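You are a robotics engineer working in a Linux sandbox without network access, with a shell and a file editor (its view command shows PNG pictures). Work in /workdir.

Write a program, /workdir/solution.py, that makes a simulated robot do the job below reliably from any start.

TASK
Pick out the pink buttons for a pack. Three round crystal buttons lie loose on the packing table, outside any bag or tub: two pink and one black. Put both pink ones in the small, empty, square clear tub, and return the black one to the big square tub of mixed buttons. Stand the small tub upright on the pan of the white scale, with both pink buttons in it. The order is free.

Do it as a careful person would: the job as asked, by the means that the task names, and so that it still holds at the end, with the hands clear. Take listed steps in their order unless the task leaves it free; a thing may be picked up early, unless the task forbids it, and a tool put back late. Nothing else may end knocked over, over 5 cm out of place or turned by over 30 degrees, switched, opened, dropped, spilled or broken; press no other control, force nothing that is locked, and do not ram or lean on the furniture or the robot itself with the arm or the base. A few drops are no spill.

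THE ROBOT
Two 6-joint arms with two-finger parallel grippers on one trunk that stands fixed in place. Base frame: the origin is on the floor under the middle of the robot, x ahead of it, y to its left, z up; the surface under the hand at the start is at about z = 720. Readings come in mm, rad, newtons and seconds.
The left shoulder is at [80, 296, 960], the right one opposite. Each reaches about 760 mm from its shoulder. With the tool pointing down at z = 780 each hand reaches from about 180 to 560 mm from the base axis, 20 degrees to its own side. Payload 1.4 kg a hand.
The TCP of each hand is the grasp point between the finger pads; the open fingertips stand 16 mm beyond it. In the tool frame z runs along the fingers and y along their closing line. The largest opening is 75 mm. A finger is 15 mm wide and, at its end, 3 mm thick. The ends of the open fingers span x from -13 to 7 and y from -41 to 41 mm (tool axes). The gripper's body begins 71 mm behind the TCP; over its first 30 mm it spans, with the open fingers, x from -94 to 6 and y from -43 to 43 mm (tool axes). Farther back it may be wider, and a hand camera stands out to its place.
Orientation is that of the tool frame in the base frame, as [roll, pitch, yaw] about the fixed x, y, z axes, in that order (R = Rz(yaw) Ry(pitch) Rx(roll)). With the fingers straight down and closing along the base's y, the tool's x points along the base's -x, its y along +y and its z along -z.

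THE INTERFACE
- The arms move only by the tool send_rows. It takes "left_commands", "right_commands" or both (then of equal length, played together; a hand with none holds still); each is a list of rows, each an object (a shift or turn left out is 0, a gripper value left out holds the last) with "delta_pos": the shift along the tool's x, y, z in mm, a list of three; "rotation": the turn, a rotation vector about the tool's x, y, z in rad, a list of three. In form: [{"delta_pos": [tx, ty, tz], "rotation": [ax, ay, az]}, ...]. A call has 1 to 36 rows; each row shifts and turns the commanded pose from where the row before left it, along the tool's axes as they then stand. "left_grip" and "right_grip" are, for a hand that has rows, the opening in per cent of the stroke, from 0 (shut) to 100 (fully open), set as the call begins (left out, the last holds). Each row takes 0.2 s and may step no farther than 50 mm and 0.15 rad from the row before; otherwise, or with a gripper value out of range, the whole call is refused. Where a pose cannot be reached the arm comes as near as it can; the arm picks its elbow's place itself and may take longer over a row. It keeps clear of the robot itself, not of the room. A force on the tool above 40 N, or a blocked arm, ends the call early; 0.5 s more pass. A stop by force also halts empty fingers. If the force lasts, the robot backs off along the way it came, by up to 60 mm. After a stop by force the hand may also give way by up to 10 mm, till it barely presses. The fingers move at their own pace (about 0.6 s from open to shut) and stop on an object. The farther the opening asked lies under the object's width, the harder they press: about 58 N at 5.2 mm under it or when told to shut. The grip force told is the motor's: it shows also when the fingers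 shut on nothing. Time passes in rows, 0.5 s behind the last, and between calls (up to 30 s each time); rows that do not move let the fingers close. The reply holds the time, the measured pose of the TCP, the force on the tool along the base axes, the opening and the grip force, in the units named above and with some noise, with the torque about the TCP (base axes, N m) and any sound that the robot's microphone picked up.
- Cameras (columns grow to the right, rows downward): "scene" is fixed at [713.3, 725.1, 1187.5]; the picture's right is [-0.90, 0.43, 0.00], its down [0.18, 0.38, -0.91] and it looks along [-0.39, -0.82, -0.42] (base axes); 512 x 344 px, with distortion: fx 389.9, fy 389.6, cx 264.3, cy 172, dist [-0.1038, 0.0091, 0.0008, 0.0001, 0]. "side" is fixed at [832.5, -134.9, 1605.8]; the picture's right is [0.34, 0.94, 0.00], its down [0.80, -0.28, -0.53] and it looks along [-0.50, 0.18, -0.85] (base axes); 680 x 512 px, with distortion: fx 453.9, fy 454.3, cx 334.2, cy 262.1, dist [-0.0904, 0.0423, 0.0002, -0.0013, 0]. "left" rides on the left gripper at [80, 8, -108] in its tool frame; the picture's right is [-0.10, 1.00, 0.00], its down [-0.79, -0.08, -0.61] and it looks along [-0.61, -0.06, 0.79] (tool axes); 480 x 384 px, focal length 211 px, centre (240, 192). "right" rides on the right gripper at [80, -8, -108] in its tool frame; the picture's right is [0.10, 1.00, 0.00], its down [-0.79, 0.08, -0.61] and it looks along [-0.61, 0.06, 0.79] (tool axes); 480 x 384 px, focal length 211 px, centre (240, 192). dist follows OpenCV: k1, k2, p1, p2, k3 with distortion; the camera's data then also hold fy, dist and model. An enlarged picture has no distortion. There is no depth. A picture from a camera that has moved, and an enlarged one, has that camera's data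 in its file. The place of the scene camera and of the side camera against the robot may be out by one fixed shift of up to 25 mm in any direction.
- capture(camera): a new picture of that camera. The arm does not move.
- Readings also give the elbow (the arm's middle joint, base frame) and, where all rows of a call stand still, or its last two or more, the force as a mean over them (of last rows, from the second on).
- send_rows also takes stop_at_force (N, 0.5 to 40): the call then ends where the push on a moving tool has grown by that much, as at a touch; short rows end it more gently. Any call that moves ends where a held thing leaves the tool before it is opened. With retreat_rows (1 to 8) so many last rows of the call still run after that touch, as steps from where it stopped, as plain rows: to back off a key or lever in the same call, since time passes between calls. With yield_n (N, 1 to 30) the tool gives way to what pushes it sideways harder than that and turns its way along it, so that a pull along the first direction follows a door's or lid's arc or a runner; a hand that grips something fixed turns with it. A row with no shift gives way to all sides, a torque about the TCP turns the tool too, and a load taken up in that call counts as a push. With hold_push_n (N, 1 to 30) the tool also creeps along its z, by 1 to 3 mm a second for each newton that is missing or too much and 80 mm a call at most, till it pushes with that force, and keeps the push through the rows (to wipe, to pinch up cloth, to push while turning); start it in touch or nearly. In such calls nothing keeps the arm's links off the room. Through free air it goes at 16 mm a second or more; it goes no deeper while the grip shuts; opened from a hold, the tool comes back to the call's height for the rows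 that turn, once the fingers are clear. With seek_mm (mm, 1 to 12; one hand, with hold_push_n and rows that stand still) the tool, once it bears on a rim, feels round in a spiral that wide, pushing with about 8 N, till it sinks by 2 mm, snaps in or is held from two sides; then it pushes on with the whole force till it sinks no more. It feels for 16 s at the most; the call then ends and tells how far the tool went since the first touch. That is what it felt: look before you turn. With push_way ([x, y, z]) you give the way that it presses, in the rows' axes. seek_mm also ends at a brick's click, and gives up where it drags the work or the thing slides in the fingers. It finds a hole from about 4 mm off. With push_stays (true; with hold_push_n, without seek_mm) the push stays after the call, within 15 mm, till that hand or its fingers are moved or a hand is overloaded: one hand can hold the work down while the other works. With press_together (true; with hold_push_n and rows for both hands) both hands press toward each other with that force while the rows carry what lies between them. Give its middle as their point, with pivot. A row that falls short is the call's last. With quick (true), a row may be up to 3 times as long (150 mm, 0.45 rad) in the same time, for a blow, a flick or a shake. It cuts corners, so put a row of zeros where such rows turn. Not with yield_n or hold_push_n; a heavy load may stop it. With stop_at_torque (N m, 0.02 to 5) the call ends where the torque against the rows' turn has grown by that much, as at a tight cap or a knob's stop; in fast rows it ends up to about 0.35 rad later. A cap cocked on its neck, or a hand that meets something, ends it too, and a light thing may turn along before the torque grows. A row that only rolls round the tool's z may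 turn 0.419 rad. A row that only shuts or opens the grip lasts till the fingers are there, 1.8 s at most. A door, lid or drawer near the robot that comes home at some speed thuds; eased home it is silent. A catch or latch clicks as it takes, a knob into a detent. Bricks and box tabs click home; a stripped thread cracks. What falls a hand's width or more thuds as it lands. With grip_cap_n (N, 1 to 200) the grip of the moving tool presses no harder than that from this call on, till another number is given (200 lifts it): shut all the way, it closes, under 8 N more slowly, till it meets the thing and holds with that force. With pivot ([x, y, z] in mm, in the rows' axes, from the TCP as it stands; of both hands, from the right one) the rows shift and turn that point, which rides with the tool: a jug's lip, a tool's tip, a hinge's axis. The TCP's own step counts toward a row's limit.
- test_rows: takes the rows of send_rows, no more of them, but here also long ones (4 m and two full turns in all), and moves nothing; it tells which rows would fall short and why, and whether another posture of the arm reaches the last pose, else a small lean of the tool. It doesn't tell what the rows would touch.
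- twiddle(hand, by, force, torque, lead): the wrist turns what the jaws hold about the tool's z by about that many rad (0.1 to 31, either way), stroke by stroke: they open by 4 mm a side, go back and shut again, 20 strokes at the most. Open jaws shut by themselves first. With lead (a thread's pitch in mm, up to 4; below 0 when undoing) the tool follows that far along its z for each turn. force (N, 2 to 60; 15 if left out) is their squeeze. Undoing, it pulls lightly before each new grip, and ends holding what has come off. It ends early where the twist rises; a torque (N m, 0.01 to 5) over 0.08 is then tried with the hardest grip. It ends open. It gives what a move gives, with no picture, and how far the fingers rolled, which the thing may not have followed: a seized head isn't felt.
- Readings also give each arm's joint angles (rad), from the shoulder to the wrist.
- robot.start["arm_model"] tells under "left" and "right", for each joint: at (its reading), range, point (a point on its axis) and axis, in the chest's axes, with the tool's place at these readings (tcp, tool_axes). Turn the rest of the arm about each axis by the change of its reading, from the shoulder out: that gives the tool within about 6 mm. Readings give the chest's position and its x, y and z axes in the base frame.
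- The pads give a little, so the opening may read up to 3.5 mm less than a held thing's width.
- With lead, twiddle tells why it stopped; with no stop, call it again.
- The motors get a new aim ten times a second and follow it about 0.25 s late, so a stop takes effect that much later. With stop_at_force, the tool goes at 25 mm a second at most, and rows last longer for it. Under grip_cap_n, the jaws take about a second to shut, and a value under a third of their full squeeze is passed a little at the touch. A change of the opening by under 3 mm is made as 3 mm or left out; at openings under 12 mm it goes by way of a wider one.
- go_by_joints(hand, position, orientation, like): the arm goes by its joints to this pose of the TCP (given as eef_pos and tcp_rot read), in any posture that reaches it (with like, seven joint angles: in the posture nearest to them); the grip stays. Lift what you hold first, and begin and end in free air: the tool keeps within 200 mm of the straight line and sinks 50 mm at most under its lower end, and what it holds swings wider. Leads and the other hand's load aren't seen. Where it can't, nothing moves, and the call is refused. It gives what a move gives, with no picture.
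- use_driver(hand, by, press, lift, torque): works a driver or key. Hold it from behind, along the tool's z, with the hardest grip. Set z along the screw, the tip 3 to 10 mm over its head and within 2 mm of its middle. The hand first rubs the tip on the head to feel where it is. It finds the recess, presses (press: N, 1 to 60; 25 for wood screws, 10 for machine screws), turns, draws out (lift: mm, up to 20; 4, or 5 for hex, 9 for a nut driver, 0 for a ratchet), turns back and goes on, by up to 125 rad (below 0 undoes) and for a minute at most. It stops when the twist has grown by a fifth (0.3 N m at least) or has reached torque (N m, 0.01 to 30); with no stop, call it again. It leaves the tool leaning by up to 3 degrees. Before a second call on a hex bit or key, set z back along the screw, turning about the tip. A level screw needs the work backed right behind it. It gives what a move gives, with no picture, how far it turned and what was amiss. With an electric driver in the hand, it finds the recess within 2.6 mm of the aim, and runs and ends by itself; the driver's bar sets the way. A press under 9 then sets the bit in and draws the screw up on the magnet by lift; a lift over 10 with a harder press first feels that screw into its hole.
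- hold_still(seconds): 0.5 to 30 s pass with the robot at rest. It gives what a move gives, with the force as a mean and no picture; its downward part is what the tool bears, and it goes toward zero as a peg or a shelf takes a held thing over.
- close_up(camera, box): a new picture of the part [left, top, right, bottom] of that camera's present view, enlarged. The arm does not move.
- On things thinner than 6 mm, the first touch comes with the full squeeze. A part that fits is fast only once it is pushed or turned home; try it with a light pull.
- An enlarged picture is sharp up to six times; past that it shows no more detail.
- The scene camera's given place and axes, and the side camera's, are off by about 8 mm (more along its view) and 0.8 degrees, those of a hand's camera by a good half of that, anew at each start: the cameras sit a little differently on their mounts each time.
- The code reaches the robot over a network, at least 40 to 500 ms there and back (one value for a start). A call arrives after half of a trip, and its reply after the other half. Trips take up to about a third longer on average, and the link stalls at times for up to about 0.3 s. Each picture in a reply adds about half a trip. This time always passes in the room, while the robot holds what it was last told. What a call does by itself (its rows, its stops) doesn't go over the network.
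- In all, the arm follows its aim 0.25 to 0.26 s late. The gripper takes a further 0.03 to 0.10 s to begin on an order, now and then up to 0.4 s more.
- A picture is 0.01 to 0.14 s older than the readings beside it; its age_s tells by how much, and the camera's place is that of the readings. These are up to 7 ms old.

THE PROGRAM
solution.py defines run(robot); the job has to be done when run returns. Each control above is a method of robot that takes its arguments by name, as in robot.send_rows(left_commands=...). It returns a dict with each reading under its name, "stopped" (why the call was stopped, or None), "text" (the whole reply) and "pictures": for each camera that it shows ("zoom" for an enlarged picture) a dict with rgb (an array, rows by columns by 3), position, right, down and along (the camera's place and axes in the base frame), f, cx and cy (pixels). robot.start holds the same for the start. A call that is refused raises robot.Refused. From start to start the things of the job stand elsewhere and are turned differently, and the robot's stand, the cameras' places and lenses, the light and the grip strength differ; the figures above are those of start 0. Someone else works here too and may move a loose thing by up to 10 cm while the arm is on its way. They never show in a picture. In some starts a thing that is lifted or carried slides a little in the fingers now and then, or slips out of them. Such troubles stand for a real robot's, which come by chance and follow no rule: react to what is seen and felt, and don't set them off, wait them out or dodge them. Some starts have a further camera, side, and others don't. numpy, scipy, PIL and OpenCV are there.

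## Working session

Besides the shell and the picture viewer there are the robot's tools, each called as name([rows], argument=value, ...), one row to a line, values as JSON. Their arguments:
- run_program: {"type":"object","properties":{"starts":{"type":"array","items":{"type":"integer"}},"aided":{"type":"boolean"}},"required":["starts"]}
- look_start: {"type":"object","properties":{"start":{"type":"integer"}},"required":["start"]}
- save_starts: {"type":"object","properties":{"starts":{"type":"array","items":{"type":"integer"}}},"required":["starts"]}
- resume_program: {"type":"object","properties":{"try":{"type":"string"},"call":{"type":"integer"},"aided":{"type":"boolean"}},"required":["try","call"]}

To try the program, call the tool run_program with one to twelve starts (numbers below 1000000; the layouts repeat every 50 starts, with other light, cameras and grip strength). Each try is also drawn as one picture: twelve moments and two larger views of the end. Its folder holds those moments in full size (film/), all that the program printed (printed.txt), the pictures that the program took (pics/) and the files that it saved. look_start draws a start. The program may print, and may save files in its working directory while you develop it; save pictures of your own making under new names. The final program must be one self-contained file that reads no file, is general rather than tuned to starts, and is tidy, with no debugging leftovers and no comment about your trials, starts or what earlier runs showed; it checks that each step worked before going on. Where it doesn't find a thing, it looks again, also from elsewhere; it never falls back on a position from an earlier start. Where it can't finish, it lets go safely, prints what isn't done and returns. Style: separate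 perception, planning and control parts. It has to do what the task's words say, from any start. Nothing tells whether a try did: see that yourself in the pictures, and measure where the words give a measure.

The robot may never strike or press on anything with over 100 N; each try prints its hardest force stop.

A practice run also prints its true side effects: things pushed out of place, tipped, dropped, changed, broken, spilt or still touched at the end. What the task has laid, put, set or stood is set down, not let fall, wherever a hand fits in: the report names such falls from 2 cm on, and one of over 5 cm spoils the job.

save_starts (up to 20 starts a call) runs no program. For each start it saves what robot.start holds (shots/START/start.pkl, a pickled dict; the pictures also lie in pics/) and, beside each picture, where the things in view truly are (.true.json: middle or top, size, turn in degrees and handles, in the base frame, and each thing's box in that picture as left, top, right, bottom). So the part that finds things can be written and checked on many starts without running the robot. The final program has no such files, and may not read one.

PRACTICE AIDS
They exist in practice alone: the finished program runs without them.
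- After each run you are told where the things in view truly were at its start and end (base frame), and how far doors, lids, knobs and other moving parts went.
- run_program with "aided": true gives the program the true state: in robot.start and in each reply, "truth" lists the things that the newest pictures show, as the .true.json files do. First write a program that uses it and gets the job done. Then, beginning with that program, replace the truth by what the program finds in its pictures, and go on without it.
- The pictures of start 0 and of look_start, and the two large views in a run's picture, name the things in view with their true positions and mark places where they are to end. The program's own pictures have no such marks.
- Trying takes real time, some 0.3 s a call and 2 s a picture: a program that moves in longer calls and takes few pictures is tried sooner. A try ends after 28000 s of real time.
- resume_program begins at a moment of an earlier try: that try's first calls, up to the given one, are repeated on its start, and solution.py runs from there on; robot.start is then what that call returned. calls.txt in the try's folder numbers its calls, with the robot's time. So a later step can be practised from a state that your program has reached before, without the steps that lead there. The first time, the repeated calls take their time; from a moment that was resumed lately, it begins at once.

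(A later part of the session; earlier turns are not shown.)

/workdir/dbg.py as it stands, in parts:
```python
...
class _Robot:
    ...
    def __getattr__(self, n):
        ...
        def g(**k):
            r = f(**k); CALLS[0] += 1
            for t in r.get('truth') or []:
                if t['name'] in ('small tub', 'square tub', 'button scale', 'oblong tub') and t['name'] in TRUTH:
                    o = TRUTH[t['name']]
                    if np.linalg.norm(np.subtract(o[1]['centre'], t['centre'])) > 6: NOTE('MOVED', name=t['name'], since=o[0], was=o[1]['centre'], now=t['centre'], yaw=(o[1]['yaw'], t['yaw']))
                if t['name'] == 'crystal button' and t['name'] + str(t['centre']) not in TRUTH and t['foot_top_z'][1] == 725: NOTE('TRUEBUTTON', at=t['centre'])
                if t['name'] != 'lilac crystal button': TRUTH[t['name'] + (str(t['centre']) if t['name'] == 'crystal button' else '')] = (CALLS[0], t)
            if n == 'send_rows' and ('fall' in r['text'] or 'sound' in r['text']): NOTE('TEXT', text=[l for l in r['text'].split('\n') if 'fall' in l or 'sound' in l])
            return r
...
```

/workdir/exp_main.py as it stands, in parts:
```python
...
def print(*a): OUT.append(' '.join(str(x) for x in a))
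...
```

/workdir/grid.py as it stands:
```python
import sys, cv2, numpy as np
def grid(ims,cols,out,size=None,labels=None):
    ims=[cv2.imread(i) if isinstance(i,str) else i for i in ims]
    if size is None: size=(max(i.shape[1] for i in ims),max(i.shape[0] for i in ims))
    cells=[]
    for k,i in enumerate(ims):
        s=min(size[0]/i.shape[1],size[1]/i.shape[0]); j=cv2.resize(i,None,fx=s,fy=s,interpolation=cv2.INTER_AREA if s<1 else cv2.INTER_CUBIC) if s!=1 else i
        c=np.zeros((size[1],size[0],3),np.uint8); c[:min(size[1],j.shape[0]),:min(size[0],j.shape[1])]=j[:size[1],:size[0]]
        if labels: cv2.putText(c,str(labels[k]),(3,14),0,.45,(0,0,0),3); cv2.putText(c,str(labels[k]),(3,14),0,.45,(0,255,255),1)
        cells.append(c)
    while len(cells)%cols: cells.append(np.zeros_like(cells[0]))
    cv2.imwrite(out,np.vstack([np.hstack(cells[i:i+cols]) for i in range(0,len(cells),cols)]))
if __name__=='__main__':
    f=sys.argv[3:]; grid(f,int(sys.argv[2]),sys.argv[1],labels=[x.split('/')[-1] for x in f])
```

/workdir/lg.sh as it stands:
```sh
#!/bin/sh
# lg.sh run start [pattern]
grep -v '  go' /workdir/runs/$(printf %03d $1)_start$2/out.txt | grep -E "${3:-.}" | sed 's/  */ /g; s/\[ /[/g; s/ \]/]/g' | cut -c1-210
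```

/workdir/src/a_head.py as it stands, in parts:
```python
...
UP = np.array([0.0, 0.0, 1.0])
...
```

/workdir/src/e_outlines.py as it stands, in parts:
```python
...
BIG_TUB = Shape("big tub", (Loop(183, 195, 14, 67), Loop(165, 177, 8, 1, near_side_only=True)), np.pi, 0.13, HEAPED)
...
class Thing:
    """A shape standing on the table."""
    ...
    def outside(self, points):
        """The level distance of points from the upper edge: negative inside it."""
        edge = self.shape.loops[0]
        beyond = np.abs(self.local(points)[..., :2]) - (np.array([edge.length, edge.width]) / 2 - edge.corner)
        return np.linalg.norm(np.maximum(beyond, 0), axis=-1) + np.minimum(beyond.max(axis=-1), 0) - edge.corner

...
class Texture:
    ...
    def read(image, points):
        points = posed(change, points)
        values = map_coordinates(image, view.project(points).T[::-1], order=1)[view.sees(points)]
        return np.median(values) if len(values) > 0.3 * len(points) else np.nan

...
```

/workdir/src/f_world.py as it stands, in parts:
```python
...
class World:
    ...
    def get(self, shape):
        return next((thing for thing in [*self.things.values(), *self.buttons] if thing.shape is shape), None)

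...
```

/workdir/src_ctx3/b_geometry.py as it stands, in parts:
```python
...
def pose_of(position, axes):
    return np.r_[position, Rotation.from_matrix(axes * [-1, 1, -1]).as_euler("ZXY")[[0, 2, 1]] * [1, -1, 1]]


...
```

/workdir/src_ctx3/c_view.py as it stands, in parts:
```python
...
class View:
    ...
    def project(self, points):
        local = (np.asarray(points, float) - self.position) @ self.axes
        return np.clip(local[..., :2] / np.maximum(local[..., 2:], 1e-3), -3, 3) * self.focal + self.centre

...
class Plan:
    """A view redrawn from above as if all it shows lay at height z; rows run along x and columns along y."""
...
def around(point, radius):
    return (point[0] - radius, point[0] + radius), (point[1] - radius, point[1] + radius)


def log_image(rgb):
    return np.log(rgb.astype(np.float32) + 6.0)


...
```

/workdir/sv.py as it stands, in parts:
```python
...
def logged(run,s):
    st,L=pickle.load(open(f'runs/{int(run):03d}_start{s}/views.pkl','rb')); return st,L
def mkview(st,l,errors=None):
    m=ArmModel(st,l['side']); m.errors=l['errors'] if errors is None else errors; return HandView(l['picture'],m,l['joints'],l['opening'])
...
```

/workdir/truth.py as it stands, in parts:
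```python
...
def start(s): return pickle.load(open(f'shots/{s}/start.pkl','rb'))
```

View /workdir/v/a.png

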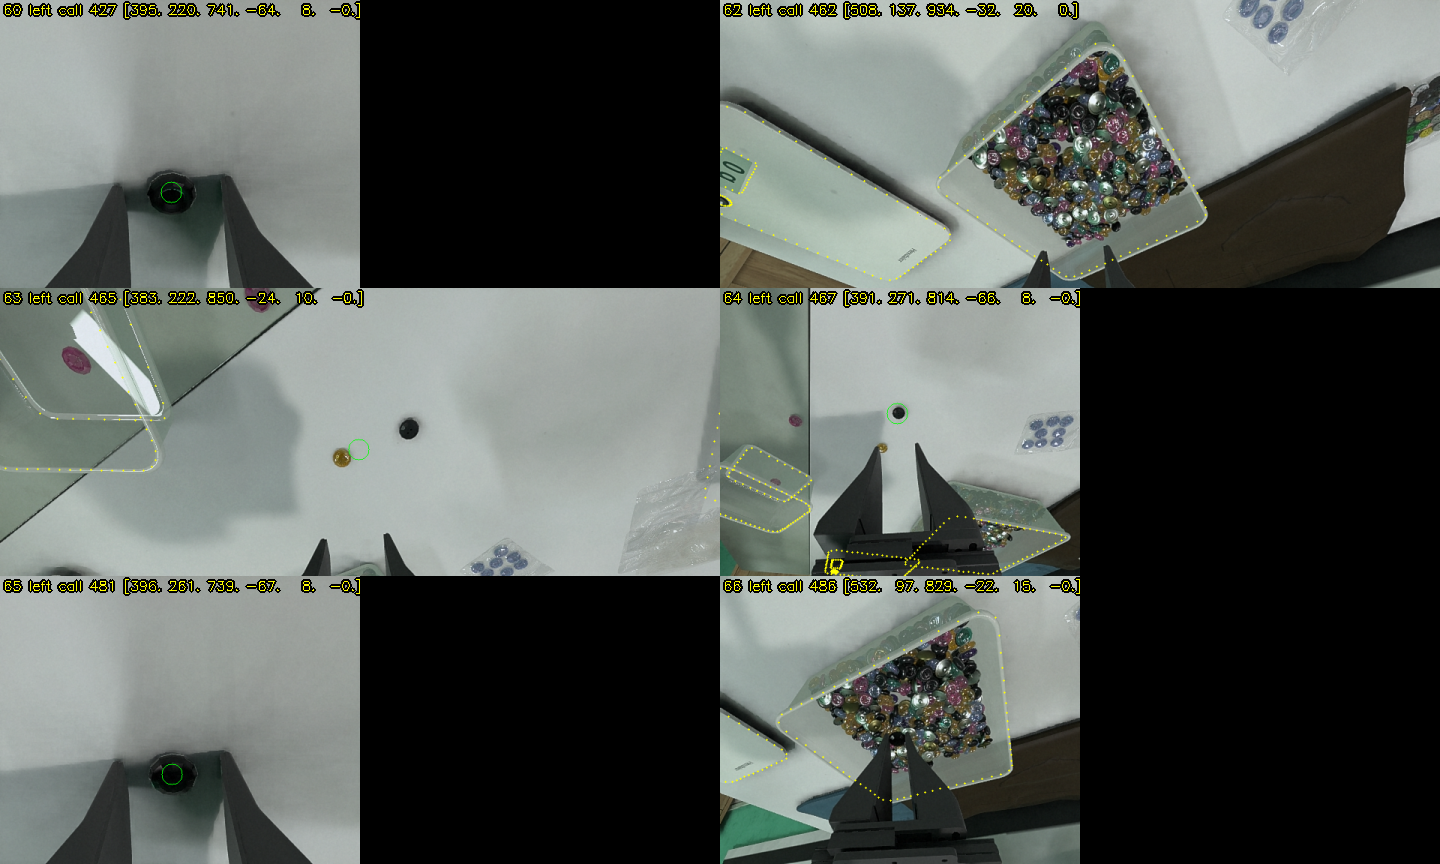

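```bash
cd /workdir && for s in 37 31 12 22 36; do ./lg.sh 13 $s "MOVED name=square|set_down|SETBACK" | cut -c1-130; echo; done; cp solution.py /tmp/keep.py; cat > solution.py <<'E'
import numpy as np
def run(robot):
    print({k:v for k,v in robot.start.items() if k.startswith('left')})
    for d in ([0,0,-10],[0,0,-10],[-5,0,-10]):
        print(robot.test_rows(left_commands=[{'delta_pos':d}]*3)['text'][:500])
        r=robot.send_rows(left_commands=[{'delta_pos':d}]*3)
        print([k for k in r], r['stopped']); print(r['text'][:420])
E
```

```text
[87] set_down corner=[-3.3 28.1 6.6] opening=13.00
[128] set_down corner=[0.5 3. 5.7] opening=12.70
[151] SETBACK why=the black button does not show between the fingers
[193] set_down corner=[30.8 -62.7 7.5] opening=13.30
[195] MOVED name=square tub since=194 was=[649.0, -57.0, 754.0] now=[631.0, -44.0, 754.0] yaw=[166. 171.]

[97] set_down corner=[-12.8 -2.1 9.9] opening=12.50
[145] set_down corner=[21.5 13.7 4.2] opening=12.80
[189] set_down corner=[-35.6 65.2 14.6] opening=12.80
[191] MOVED name=square tub since=190 was=[623.0, 68.0, 754.0] now=[618.0, 73.0, 754.0] yaw=[-164. -164.]

[85] set_down corner=[-27.9 -3.3 8.6] opening=13.30
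[130] set_down corner=[-1.3 27.4 5.4] opening=12.70
[175] set_down corner=[33.6 -64.4 6.7] opening=12.70

[89] set_down corner=[-17.2 13. 5.1] opening=12.50
[139] set_down corner=[13.3 1.8 6.1] opening=12.80
[173] set_down corner=[-67.8 -76.9 20.4] opening=13.00

[85] set_down corner=[-16.5 11.6 7.8] opening=12.70
[128] set_down corner=[13.5 16.7 5.6] opening=13.30
[183] set_down corner=[31.8 -33.4 6.9] opening=12.40
```

resume_program(try="013_start32", call=209, aided=true)

```text
start 32: the program ran to its end; ended at 242 s after 6 calls; force stops 2, the hardest at 48 N; side effects: none; picture: runs/014_start32/film.png
truly, at the start (base frame, mm): crystal button middle [295.0, 205.0, 723.0], turned 122.0 degrees; small tub middle [279.0, 71.0, 745.0], turned -48.0 degrees; crystal button middle [176.0, -103.0, 723.0], turned 156.0 degrees; button scale pan top [478.0, -180.0, 738.0], turned -90.0 degrees; crystal button middle [398.0, 215.0, 723.0], turned 107.0 degrees; square tub middle [589.0, 87.0, 754.0], turned -91.0 degrees; button scale tare button middle [374.0, -235.0, 739.0], slid to -0.0 (shut 0.0, open 2.0); button scale middle [460.0, -180.0, 729.0], turned -90.0 degrees; lilac crystal button middle [552.0, 287.0, 723.0], turned -6.0 degrees; lilac crystal button middle [564.0, 262.0, 723.0], turned 26.0 degrees; lilac crystal button middle [566.0, 280.0, 723.0], turned 5.0 degrees; lilac crystal button middle [567.0, 297.0, 723.0], turned -76.0 degrees; lilac crystal button middle [578.0, 268.0, 723.0], turned 86.0 degrees; small zip bag middle [584.0, 287.0, 724.0], its own corners [[532.0, 296.0, 725.0], [556.0, 242.0, 725.0], [637.0, 278.0, 722.0], [612.0, 332.0, 721.0]], 100% lying open; lilac crystal button middle [581.0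, 301.0, 723.0], turned -36.0 degrees; lilac crystal button middle [586.0, 287.0, 723.0], turned -86.0 degrees
truly, at the end (base frame, mm): crystal button middle [295.0, 205.0, 723.0], turned 122.0 degrees; small tub middle [279.0, 71.0, 745.0], turned -48.0 degrees; crystal button middle [176.0, -103.0, 723.0], turned 156.0 degrees; button scale pan top [478.0, -180.0, 738.0], turned -90.0 degrees; crystal button middle [398.0, 215.0, 723.0], turned 107.0 degrees; square tub middle [589.0, 87.0, 754.0], turned -91.0 degrees; lilac crystal button middle [552.0, 287.0, 723.0], turned -6.0 degrees; lilac crystal button middle [564.0, 262.0, 723.0], turned 26.0 degrees; lilac crystal button middle [566.0, 280.0, 723.0], turned 5.0 degrees; lilac crystal button middle [567.0, 297.0, 723.0], turned -76.0 degrees; lilac crystal button middle [578.0, 268.0, 723.0], turned 86.0 degrees; small zip bag middle [584.0, 287.0, 724.0], its own corners [[532.0, 296.0, 725.0], [556.0, 242.0, 725.0], [637.0, 278.0, 722.0], [612.0, 332.0, 721.0]], 100% lying open; lilac crystal button middle [581.0, 301.0, 723.0], turned -36.0 degrees; lilac crystal button middle [586.0, 287.0, 723.0], turned -86.0 degrees; lilac crystal button middle [595.0, 275.0, 723.0], turned -28.0 degrees; button scale tare button middle [374.0, -235.0, 739.0], slid to -0.0 (shut 0.0, open 2.0)
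truly, parts that move: button scale tare button slides from 0 (shut) to 2 (open) mm: -0 at the start, -0 to -0 on the way, -0 at the end
bow', "left joints allow a turn about the tool's z of", 'chest position', 'chest axes', 'stops so far', 'truth', 'pictures'] None
time_s: 239.5
left_eef_pos: [296.6, 203.0, 735.1]
left_tcp_rot: [-3.129, 0.124, -3.138]
left_force: [0.1, 4.0, 23.3]
left_ft_torque: [-0.17, -0.02, -0.03]
left_width: 26.8
left_finger_force: 0.1
left_joint angles: [0.351, 0.466, 0.0, 2.379, 0.175, 1.602, 0.351]
left_elbow: [190.1, 252.1, 1196.1]
left hand out of reach, approached as far as the arm can: row 1 (row 1: the arm would meet the robot's body; short by 7.0 m
left hand would fall short: row 1, 2, 3 (row 1: the arm would meet the robot's body; short by 10.0 mm and 0.0 rad; another posture of the arm reaches the last pose)
['stopped', 'text', 'time_s', 'left_eef_pos', 'left_tcp_rot', 'left_force', 'left_ft_torque', 'left_width', 'left_finger_force', 'left_joint angles', 'left_elbow', 'left hand out of reach, approached as far as the arm can', 'right_eef_pos', 'right_tcp_rot', 'right_force', 'right_ft_torque', 'right_width', 'right_finger_force', 'right_joint angles', 'right_elbow', "left joints allow a turn about the tool's z of", 'chest position', 'chest axes', 'stops so far', 'truth', 'pictures'] None
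time_s: 240.6
left_eef_pos: [296.6, 203.0, 735.1]
left_tcp_rot: [-3.129, 0.124, -3.138]
left_force: [-0.5, 3.3, 23.3]
left_ft_torque: [-0.19, -0.05, -0.06]
left_width: 26.8
left_finger_force: 0.1
left_joint angles: [0.351, 0.466, 0.0, 2.379, 0.175, 1.602, 0.351]
left_elbow: [190.1, 252.1, 1196.1]
left hand out of reach, approached as far as the arm can: row 1 (row 1: the arm would meet the robot's body; short by 10.0
every row is in reach
['stopped', 'text', 'time_s', 'left_eef_pos', 'left_tcp_rot', 'left_force', 'left_ft_torque', 'left_width', 'left_finger_force', 'left_joint angles', 'left_elbow', 'right_eef_pos', 'right_tcp_rot', 'right_force', 'right_ft_torque', 'right_width', 'right_finger_force', 'right_joint angles', 'right_elbow', "left joints allow a turn about the tool's z of", 'chest position', 'chest axes', 'stops so far', 'truth', 'pictures'] None
time_s: 242.2
left_eef_pos: [279.5, 210.2, 741.8]
left_tcp_rot: [3.124, 0.037, -3.137]
left_force: [-0.5, -0.3, -3.0]
left_ft_torque: [0.01, -0.08, 0.0]
left_width: 27.0
left_finger_force: 0.0
left_joint angles: [0.346, 0.459, 0.0, 2.36, 0.297, 1.6, 0.351]
left_elbow: [189.0, 254.1, 1196.9]
right_eef_pos: [252.3, -436.8, 973.0]
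right_tcp_rot: [-3.101, 0.031, 2.798]
right_force: [0.1, 0.1, 0.7]
right_ft_torque: [-0.02
```

```bash
cd /workdir && cp /tmp/keep.py solution.py; ./lg.sh 13 37 "straddle|sight.*(black|big)" | cut -c1-170; grep -E "^\[(19[2-6])\]" runs/013_start37/out.txt | sed 's/  */ /g; s/\[ /[/g; s/ \]/]/g' | cut -c1-150; python - <<'E'
from sv import *
ims=[];lab=[]
import re
for s,ks in((32,(41,42,46,50,54)),(37,None)):
    st,L=logged(13,s)
    if ks is None:
        t=open('runs/013_start37/out.txt').read(); k=[int(x) for x in re.findall(r'straddle view=(\d+)',t)]; ks=[j for j in k if L[j]['call']>140]; ks=[ks[0]-1]+ks[:1]+[ks[-1]]+[ks[-1]+1]
    for k in ks:
        l=L[k]; v=mkview(st,l); im=v.rgb[...,::-1].copy()
        for n,p in l['buttons']: q=v.project(p+2.5*UP); cv2.circle(im,(int(q[0]),int(q[1])),14,(0,255,0),1)
        ims.append(im); lab.append(f'{s} {k} '+str(np.r_[v.tcp,np.degrees(pose_of(v.tcp,v.tool)[3:])].round()))
grid(ims,3,'v/a.png',size=(420,336),labels=lab)
E
```

```text
[70] straddle view=18 corner=[-4.9 1.2 4.2] floor=724.21 ahead=3.01 aside=-2.09 window=[-0.4 12.] size=0.98 score=0.86 angles=[-0. 0.1 -0.1] tilt=8.13
[110] straddle view=23 corner=[-2.9 5. 7.2] floor=727.21 ahead=2.70 aside=-1.04 window=[-0.3 12.] size=1.00 score=0.92 angles=[0. -0.1 -0.2] tilt=7.86
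[137] sight view=26 thing=black button ok=True at=[651.4 134.2 720.] moved=[0. 0.3 0.] turned=0.00
[141] sight view=27 thing=black button ok=True at=[651.5 134.3 720.] moved=[0.1 0.1 0.] turned=0.00
[151] straddle view=28 corner=[-1.3 -0.5 15.8] floor=735.80 ahead=13.19 aside=14.72 window=[-1.6 3.9] size=0.86 score=0.20 angles=[-0.1 -0.2 -0.] tilt=32.83
[155] sight view=29 thing=black button ok=True at=[651.5 134.4 720.] moved=[0. 0.1 0.] turned=0.00
[157] sight view=30 thing=black button ok=True at=[652.7 134. 720.] moved=[1.1 -0.4 0.] turned=0.00
[172] straddle view=31 corner=[-0.2 0.2 -0.3] floor=719.73 ahead=-1.08 aside=-2.26 window=[-2. 3.2] size=0.92 score=0.79 angles=[-0.1 0.1 0.] tilt=38.13
[177] sight view=32 thing=big tub ok=True at=[651.3 -64.3 720.] moved=[0.5 -0.7 0.] turned=-0.05
[199] sight view=33 thing=big tub ok=True at=[626.4 -37.4 720.] moved=[-24.9 26.9 0.] turned=5.64
[193] lower touched=True off=[1.3 -3.2 15.5 -0.2 0.5 -0.2]
[193] set_down corner=[30.8 -62.7 7.5] opening=13.30
[194] grip side=l asked=[24.] width=24.20
[194] grip side=l asked=[24.] width=24.20
[194] go side=l n=1 to=[553.7 17.5 830. -10. 42.3 -0.5] d=116.01 miss_before=[0.5 -5. 3.5 -0.3 0.3 -0.5]
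[195] MOVED name=square tub since=194 was=[649.0, -57.0, 754.0] now=[631.0, -44.0, 754.0] yaw=[166. 171.]
[195] go side=l n=1 to=[553.7 17.5 830. -10. 42.3 -0.5] d=20.01 miss_before=[-12. 7.6 -14.1 0. -3.4 1.5]
[196] go side=l n=1 to=[557.1 20.1 912.8 -41.6 30. 0.] d=88.27 miss_before=[-4.8 2.9 -5. 0.2 -1. 0.4]
```

View /workdir/v/a.png

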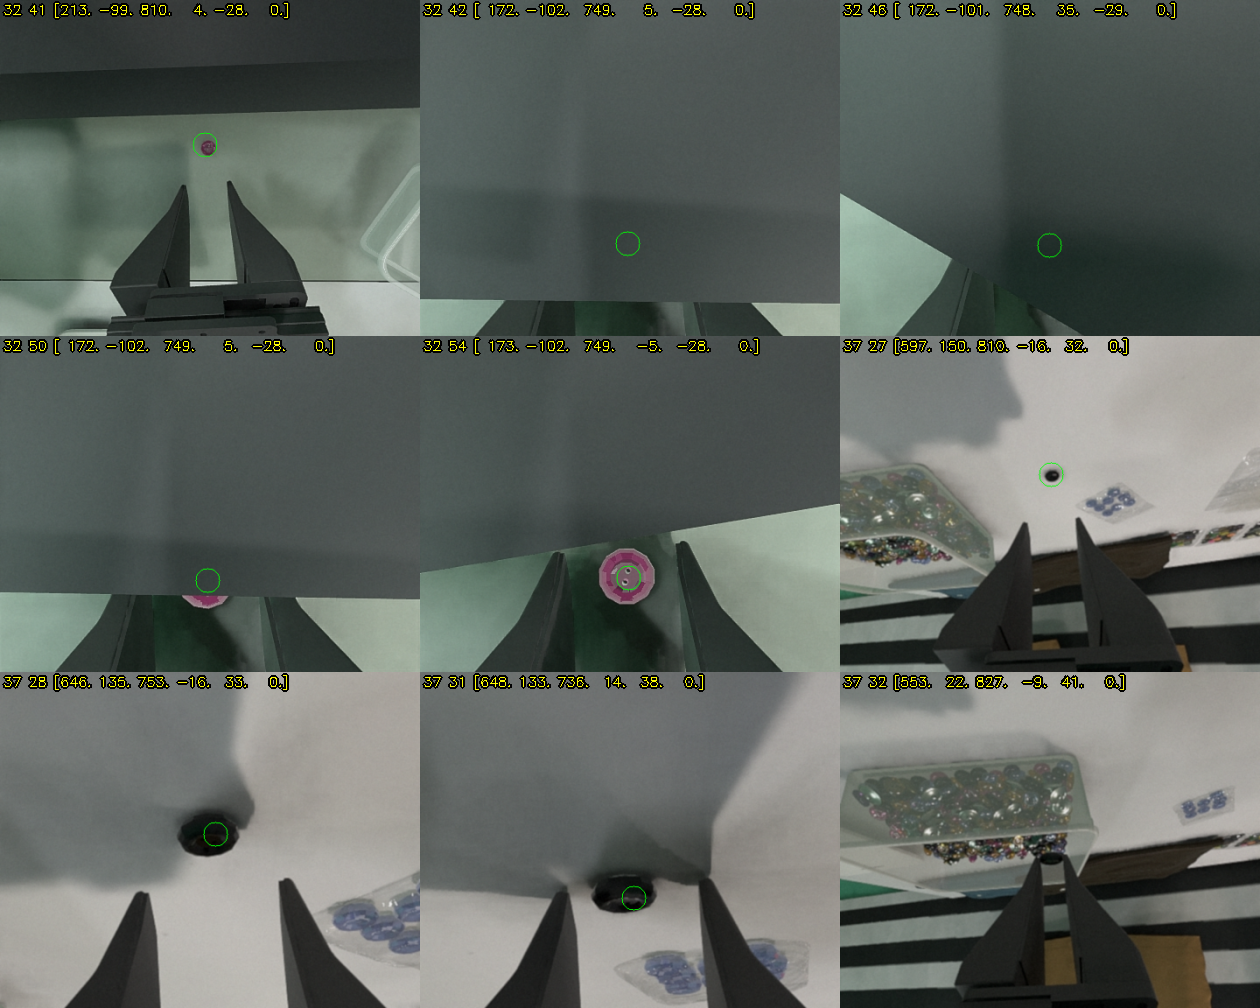

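```bash
cd /workdir && cat > t24.py <<'E'
import re,glob,sys,numpy as np
rows=[]
for f in sorted(glob.glob(f'runs/{sys.argv[1]}_start*/out.txt')):
    seq=[]
    for l in open(f):
        m=re.search(r'go side=(.) n=\d+ to=\[(.*?)\] d=(\S+) miss_before=\[(.*?)\]',l)
        if m:
            to=np.array(m[2].split(),float); mb=np.array(m[4].split(),float)
            seq.append((m[1],to,mb,float(m[3])))
        elif ' lower ' in l:
            # z before each go = last target + miss
            z=[seq[i-1][1][2]+seq[i][2][2] for i in range(1,len(seq))]
            k=len(seq)-1
            while k>1 and abs(z[k-1]-seq[k][1][2]-3.5)<0.15: k-=1
            zz=z[k:]
            to=seq[-1][1]; L=np.hypot(to[0]-80,to[1]-(296 if seq[-1][0]=='l' else -296))
            rows.append((L,f.split('start')[1][:2],to[4],np.round(-np.diff(zz),1),l.split()[2]))
            seq=seq[-1:]
for r in sorted(rows,key=lambda r:r[0]):
    if r[1]!='32' or len(sys.argv)>2: print(f'{r[0]:.0f} s{r[1]} t{r[2]:.0f}',' '.join(f'{x:g}' for x in r[3]))
E
python t24.py 013
```

```text
280 s38 t6 4.3 3.2 3.5 4 2.8 2.6 4.4 0.4 0.1
286 s12 t8 2.9 2.1 5.1 3.6 2.8 4.5 0.1 0.3
288 s31 t15 3.6 1.9 2.7 4.3 3.4 3.7 1.6 0.6 -0.1 1.9 0.3 0.2
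295 s38 t15 3.3 1.6 4.7 3.3 3.2 3.4 3.4 0.4 0.3
296 s22 t8 2.4 4.9 4.2 2.1 4.3 3.1 2.9 0.2 0.1
309 s27 t6 3.9 3.4 3.7 4.2 2.2 0.3 0.7
322 s36 t6 4.1 4.3 3.6 2 2.8 4.8 1.4 0.2 0.2
322 s12 t6 5.4 0.8 4 3.3 5.1 2.5 2.1 0.3 0.3
330 s31 t8 -0 0.3 0.4 0.1 0.3 0.3
334 s31 t8 2.9 3.1 4.6 2.3 4.3 2 1.9 0.2 -0
336 s27 t8 3.3 2.7 3.9 4.9 2.7 3.8 0.2 0.2
350 s37 t6 4 2.3 4.2 3.1 2.7 5.9 -0.1 0.2
358 s27 t8 1.2 4.3 4.6 3.1 2.1 5 3.7 0.8 0.3
369 s37 t15 3 2.2 2.8 5.7 1.6 6.3 0.2 0.2
393 s12 t6 4.2 3.4 3.1 3.1 3 3.4 0 0.2
401 s36 t8 4.3 2.6 3 3.5 5.5 3.2 0.5 0.2
408 s38 t8 3.1 2 3.4 5.5 1.9 4.2 3.1 2.6 -0 -0.1
415 s31 t38 1.7 5.8 1.4 4.1 4.8 4.4 1 3.1 3.5 0.3 0.7
420 s27 t43 0.8 0.3 0.7 0.1 0.4 0.4
424 s12 t8 4.2 2.6 4.2 2.6 2.5 4.1 5.3 1.3 0.4 0.6
425 s27 t43 2.5 3.9 3.1 2.3 5.2 5.6 1.8 2.5 1.6 0.3 0.2
425 s36 t8 3.3 2.3 2.5 5.8 1.8 4.9 0.7 0.1
429 s31 t8 2.4 3.1 4.9 4.1 1.1 4.9 4 1.9 1.1 0.1 0.2
431 s37 t8 2.9 3.6 5.1 5.7 2.7 1.6 2.1 0.1 0.6
437 s38 t6 4.3 4.1 1.7 2.7 1 3.7 3.6 1.6 1.1 0.3
439 s36 t6 3.3 3.9 1 5.2 3.1 3.5 0.1 0.6
449 s31 t8 3.4 2.6 6.6 3.9 1.1 5.5 1.9 1.4 0.7 0.8 1.1 1.2 2.3 0.5 0.4 2.1 0.1 0.3
455 s38 t8 0.2 0.4 0.4 0.1 0.3 0.1
457 s12 t8 3.4 4.4 1.2 4.5 4 3.1 3.6 3.8 0.4 -0
457 s38 t8 2.5 2.6 4.5 4 2.7 4.4 2.5 0.1 0.1
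467 s12 t0 3.4 1.8 10.6 4.2 -0.2 5.1 0.5 2.7 -0.3 0.6
468 s36 t0 1.3 4.9 3.3 3.8 3.5 3 4.6 1.1 3.1 0.6 1.2 0.4 1.2 2.6 0.2 0.5
485 s22 t6 4.9 2.8 4.1 2.4 3.8 5.2 2.4 4.2 0.6 -0.1
496 s37 t8 9.4 0.2 3.9 0.7 2.9 6 1 -0.2
505 s27 t16 -1.2 8.2 2 3.3 4.1 4.6 3.6 0.8 0.4 2.6 -0.3 0.7 1.5 1.6 1.1 1.4 1.8 0.1 0.2
511 s27 t15 3.8 1.7 3.1 8.4 0.5 2.3 5.7 3.1 0.4 -0.1
515 s22 t15 4.3 3 2.1 5.4 4.9 1 2.5 5 0.2 0.2
515 s38 t18 3.9 5 0.8 4.3 1.8 3.2 6.2 4.2 0.1 0.3
515 s22 t18 1 5.4 1.9 4.7 3.1 2.5 1.4 8.7 0.2 0.3
517 s37 t16 4 5 5.5 4.1 7.4 -3.1
518 s27 t15 2.1 1.4 9.7 0.3 1.9 2.6 1.7 3.7 0.1 3.1 -0.3 0.6
519 s31 t15 2.4 1.3 4.3 2 1.1 1.3 0.9 -0.6
520 s38 t16 4 7.4 5.4 -1.8 3.6 4.1 -0.2 2.2 0.4 1 1.1 0.7 2.5 2.6 0.1 0.3
520 s31 t15 3.1 3.7 6.8 3 0.1 0.3
520 s22 t16 4.5 3.3 7.1 -0.5 8.9 -2.6 3.8 2.1 1.4 -0.6 2.9 -1.1 0.6
545 s12 t24 3.6 4.3 4.6 -2.6 4.8 1.7 2.3 -0.4 1.4 1 0.9
588 s36 t33 -1.5 7.6 3.2 -1.1 3.5 0.5 2.4 1.3 3.8 -0.1 0.9
590 s37 t33 2.9 5.1 -0.8 5.2 6.1 -2.2
591 s37 t38 2.8 3.9 5.9 1 2.6 2.8 3.5 3.2 3 0.1 -0
592 s22 t33 3 4.5 5.1 3.5 2.2 5.9 3.3 1.7 0.1 -0
603 s36 t38 4.8 3.7 2.7 3.1 3.3 3.5 3.4 4.4 4.1 -0.4 1.7 -0.7 0.3
621 s37 t42 2.4 2.3 0.9 3.9 1.8 1.4 1.8 5.1 4.3 1.1 0.3 0.4
630 s22 t42 7.3
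```

```bash
cd /workdir && python - <<'E'
from sv import *
import re
for s in(37,36,22,27,31,12,38,32):
    st,L=logged(13,s); t=open(f'runs/013_start{s}/out.txt').read()
    o=f'{s} '+re.sub(r'\s+',' ',re.search(r'pinch view=\d+ (off=.*)',t)[1])+'\n   '
    for tag in('pinch','pinched','lifted','carried','stood'):
        k=int(re.search(tag+r' .*?view=(\d+)',t)[1]); T=L[k]['truth']['small tub'][1]
        o+=f" {tag} {T['foot_top_z']}"+(' '+str({a:b for a,b in T.items() if a not in('name','centre','size','yaw','foot_top_z','box','boxes')}) if tag=='lifted' and s==37 else '')
    print(o, re.sub(r'\s+',' ',re.search(r'stood (off=.*\])',t)[1]), re.findall(r'(?:lifted|carried) opening=(\S+)',t))
E
```

```text
37 off=[ 0. 1. 0.3 0. -0. 0.3] pinch=[378.6 -0.1 759. 23.9 16. 0. ]
    pinch [720.0, 770.0] pinched [720.0, 775.0] lifted [753.0, 814.0] {'tilt': 6} carried [762.0, 822.0] stood [739.0, 801.0] off=[-2.7 -0.2 5.3 0.1 -0.5 -0.3] ['2.60', '2.60']
36 off=[ 0.9 -0.3 -2.6 -0. 0. -0.2] pinch=[363.9 37.8 759. 42.8 0. 0. ]
    pinch [720.0, 770.0] pinched [720.0, 778.0] lifted [756.0, 818.0] carried [761.0, 822.0] stood [738.0, 788.0] off=[ 1.2 0.7 -9.1 -0.1 -0.1 0.4] ['2.50', '2.80']
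22 off=[1.7 0.3 0.9 0.2 0.2 0.1] pinch=[489.8 -68.8 759. -9.9 16. 0. ]
    pinch [720.0, 770.0] pinched [720.0, 773.0] lifted [753.0, 815.0] carried [761.0, 821.0] stood [738.0, 794.0] off=[ 1.2 1.4 0.3 0.1 0.2 -0. ] ['2.30', '2.30']
27 off=[-0.3 -1.8 -0.2 0. -0.5 -0. ] pinch=[396.3 98.8 759. 26.8 16. 0. ]
    pinch [720.0, 770.0] pinched [720.0, 777.0] lifted [757.0, 820.0] carried [762.0, 824.0] stood [738.0, 788.0] off=[ 2.1 0.8 -11.4 -0.1 0.5 0.1] ['2.50', '2.50']
31 off=[ 1.1 0.9 1.4 -0.1 0.2 -0.3] pinch=[287.1 152.8 759. 110.8 8. 0. ]
    pinch [720.0, 770.0] pinched [720.0, 773.0] lifted [754.0, 815.0] carried [761.0, 823.0] stood [738.0, 788.0] off=[ 1.5 -0.2 -9. -0.1 0.2 -0.2] ['2.50', '2.50']
12 off=[ 1.8 -0.4 -1.2 0.1 0.2 -0.1] pinch=[327.5 -0.6 759. 17.1 0. 0. ]
    pinch [720.0, 770.0] pinched [720.0, 774.0] lifted [747.0, 811.0] carried [761.0, 824.0] stood [738.0, 794.0] off=[ 0.3 -0. -0.7 0.1 -0.2 0.1] ['2.50', '2.50']
38 off=[-0.2 -0. 2.8 0.4 0.5 -0.4] pinch=[254.2 100.3 759. 93.2 16. 0. ]
    pinch [720.0, 770.0] pinched [720.0, 772.0] lifted [752.0, 814.0] carried [761.0, 822.0] stood [738.0, 789.0] off=[ 1.5 0.8 -4.3 0. 0.4 -0.4] ['2.70', '2.70']
32 off=[-1.7 -0.8 -1. 0. -0.5 0.5] pinch=[293.1 73.1 759. 58.9 0. 0. ]
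    pinch [720.0, 770.0] pinched [720.0, 774.0] lifted [752.0, 815.0] carried [747.0, 811.0] stood [738.0, 788.0] off=[-0.1 1. 3.2 -0.1 0.1 0. ] ['2.60', '2.60']
```

```bash
cd /workdir && python - <<'E'
from sv import *
for s in(0,2,33,36):
    st,L=logged(12,s); o=f'{s}'
    for l in L[-7:-1]:
        T=l['truth']['small tub'][1]; v=mkview(st,l); o+=f" | {T['foot_top_z']} c{T['centre'][2]:.0f} t{T.get('tilt')} z{v.tcp[2]:.0f}"
    print(o)
E
```

```text
0 | [720.0, 770.0] c745 t0 z810 | [720.0, 770.0] c745 t0 z758 | [720.0, 785.0] c752 t8 z758 | [761.0, 825.0] c793 t7 z800 | [766.0, 831.0] c798 t7 z802 | [737.0, 803.0] c770 t8 z773
2 | [720.0, 770.0] c745 t0 z812 | [720.0, 770.0] c745 t0 z758 | [720.0, 780.0] c750 t6 z758 | [761.0, 823.0] c792 t6 z800 | [767.0, 830.0] c798 t7 z800 | [738.0, 800.0] c769 t7 z771
33 | [720.0, 770.0] c745 t0 z808 | [720.0, 770.0] c745 t0 z760 | [724.0, 788.0] c756 t7 z760 | [766.0, 830.0] c798 t7 z803 | [772.0, 837.0] c804 t7 z805 | [737.0, 801.0] c769 t7 z770
36 | [720.0, 770.0] c745 t0 z809 | [720.0, 770.0] c745 t0 z757 | [719.0, 781.0] c750 t6 z755 | [757.0, 820.0] c788 t7 z793 | [765.0, 828.0] c796 t7 z800 | [737.0, 801.0] c769 t7 z772
```

```bash
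cd /workdir && python - <<'E'
from sv import *
import re
for s in(32,36,27,38,31,12):
    st,L=logged(13,s); t=open(f'runs/013_start{s}/out.txt').read()
    ks=[int(k) for k in re.findall(r'sight view=(\d+) thing=big tub ok=True',t)][-2:]
    E=L[ks[-1]+1]['errors'] if L[ks[-1]+1]['side']==L[ks[-1]]['side'] else None
    V=[mkview(st,L[k],L[ks[-1]]['errors']) for k in ks]
    tub=Thing(BIG_TUB,*L[ks[-1]]['things']['big tub']); N=[]
    Z=np.arange(720,775,1.5)
    for z in Z:
        P=[Plan(v,around(tub.position,110),z,1.0) for v in V]; m=(tub.outside(P[0].points)<-22)&P[0].valid&P[1].valid
        a,b=[cv2.GaussianBlur(log_image(p.rgb),(0,0),1)-cv2.GaussianBlur(log_image(p.rgb),(0,0),6) for p in P]
        f=lambda x:cv2.GaussianBlur(x.sum(axis=2),(0,0),7)
        N.append(np.where(m,f(a*b)/np.sqrt(f(a*a)*f(b*b)),0))
    N=np.array(N); good=N.max(axis=0)>0.5
    print(s,ks,np.linalg.norm(V[0].position-V[1].position).round(),good.sum(),np.percentile(Z[N.argmax(axis=0)][good],[10,50,90]) if good.any() else None)
E
```

```text
32 [66, 67] 113.0 12003 [730.5 736.5 744. ]
36 [31, 32] 128.0 724 [744.  747.  751.5]
27 [30, 31] 99.0 3911 [735.  738.  742.5]
38 [30, 31] 116.0 5710 [732.  739.5 747. ]
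31 [30, 31] 111.0 244 [751.5 756.  774. ]
12 [29, 30] 154.0 442 [720.  772.5 774. ]
```

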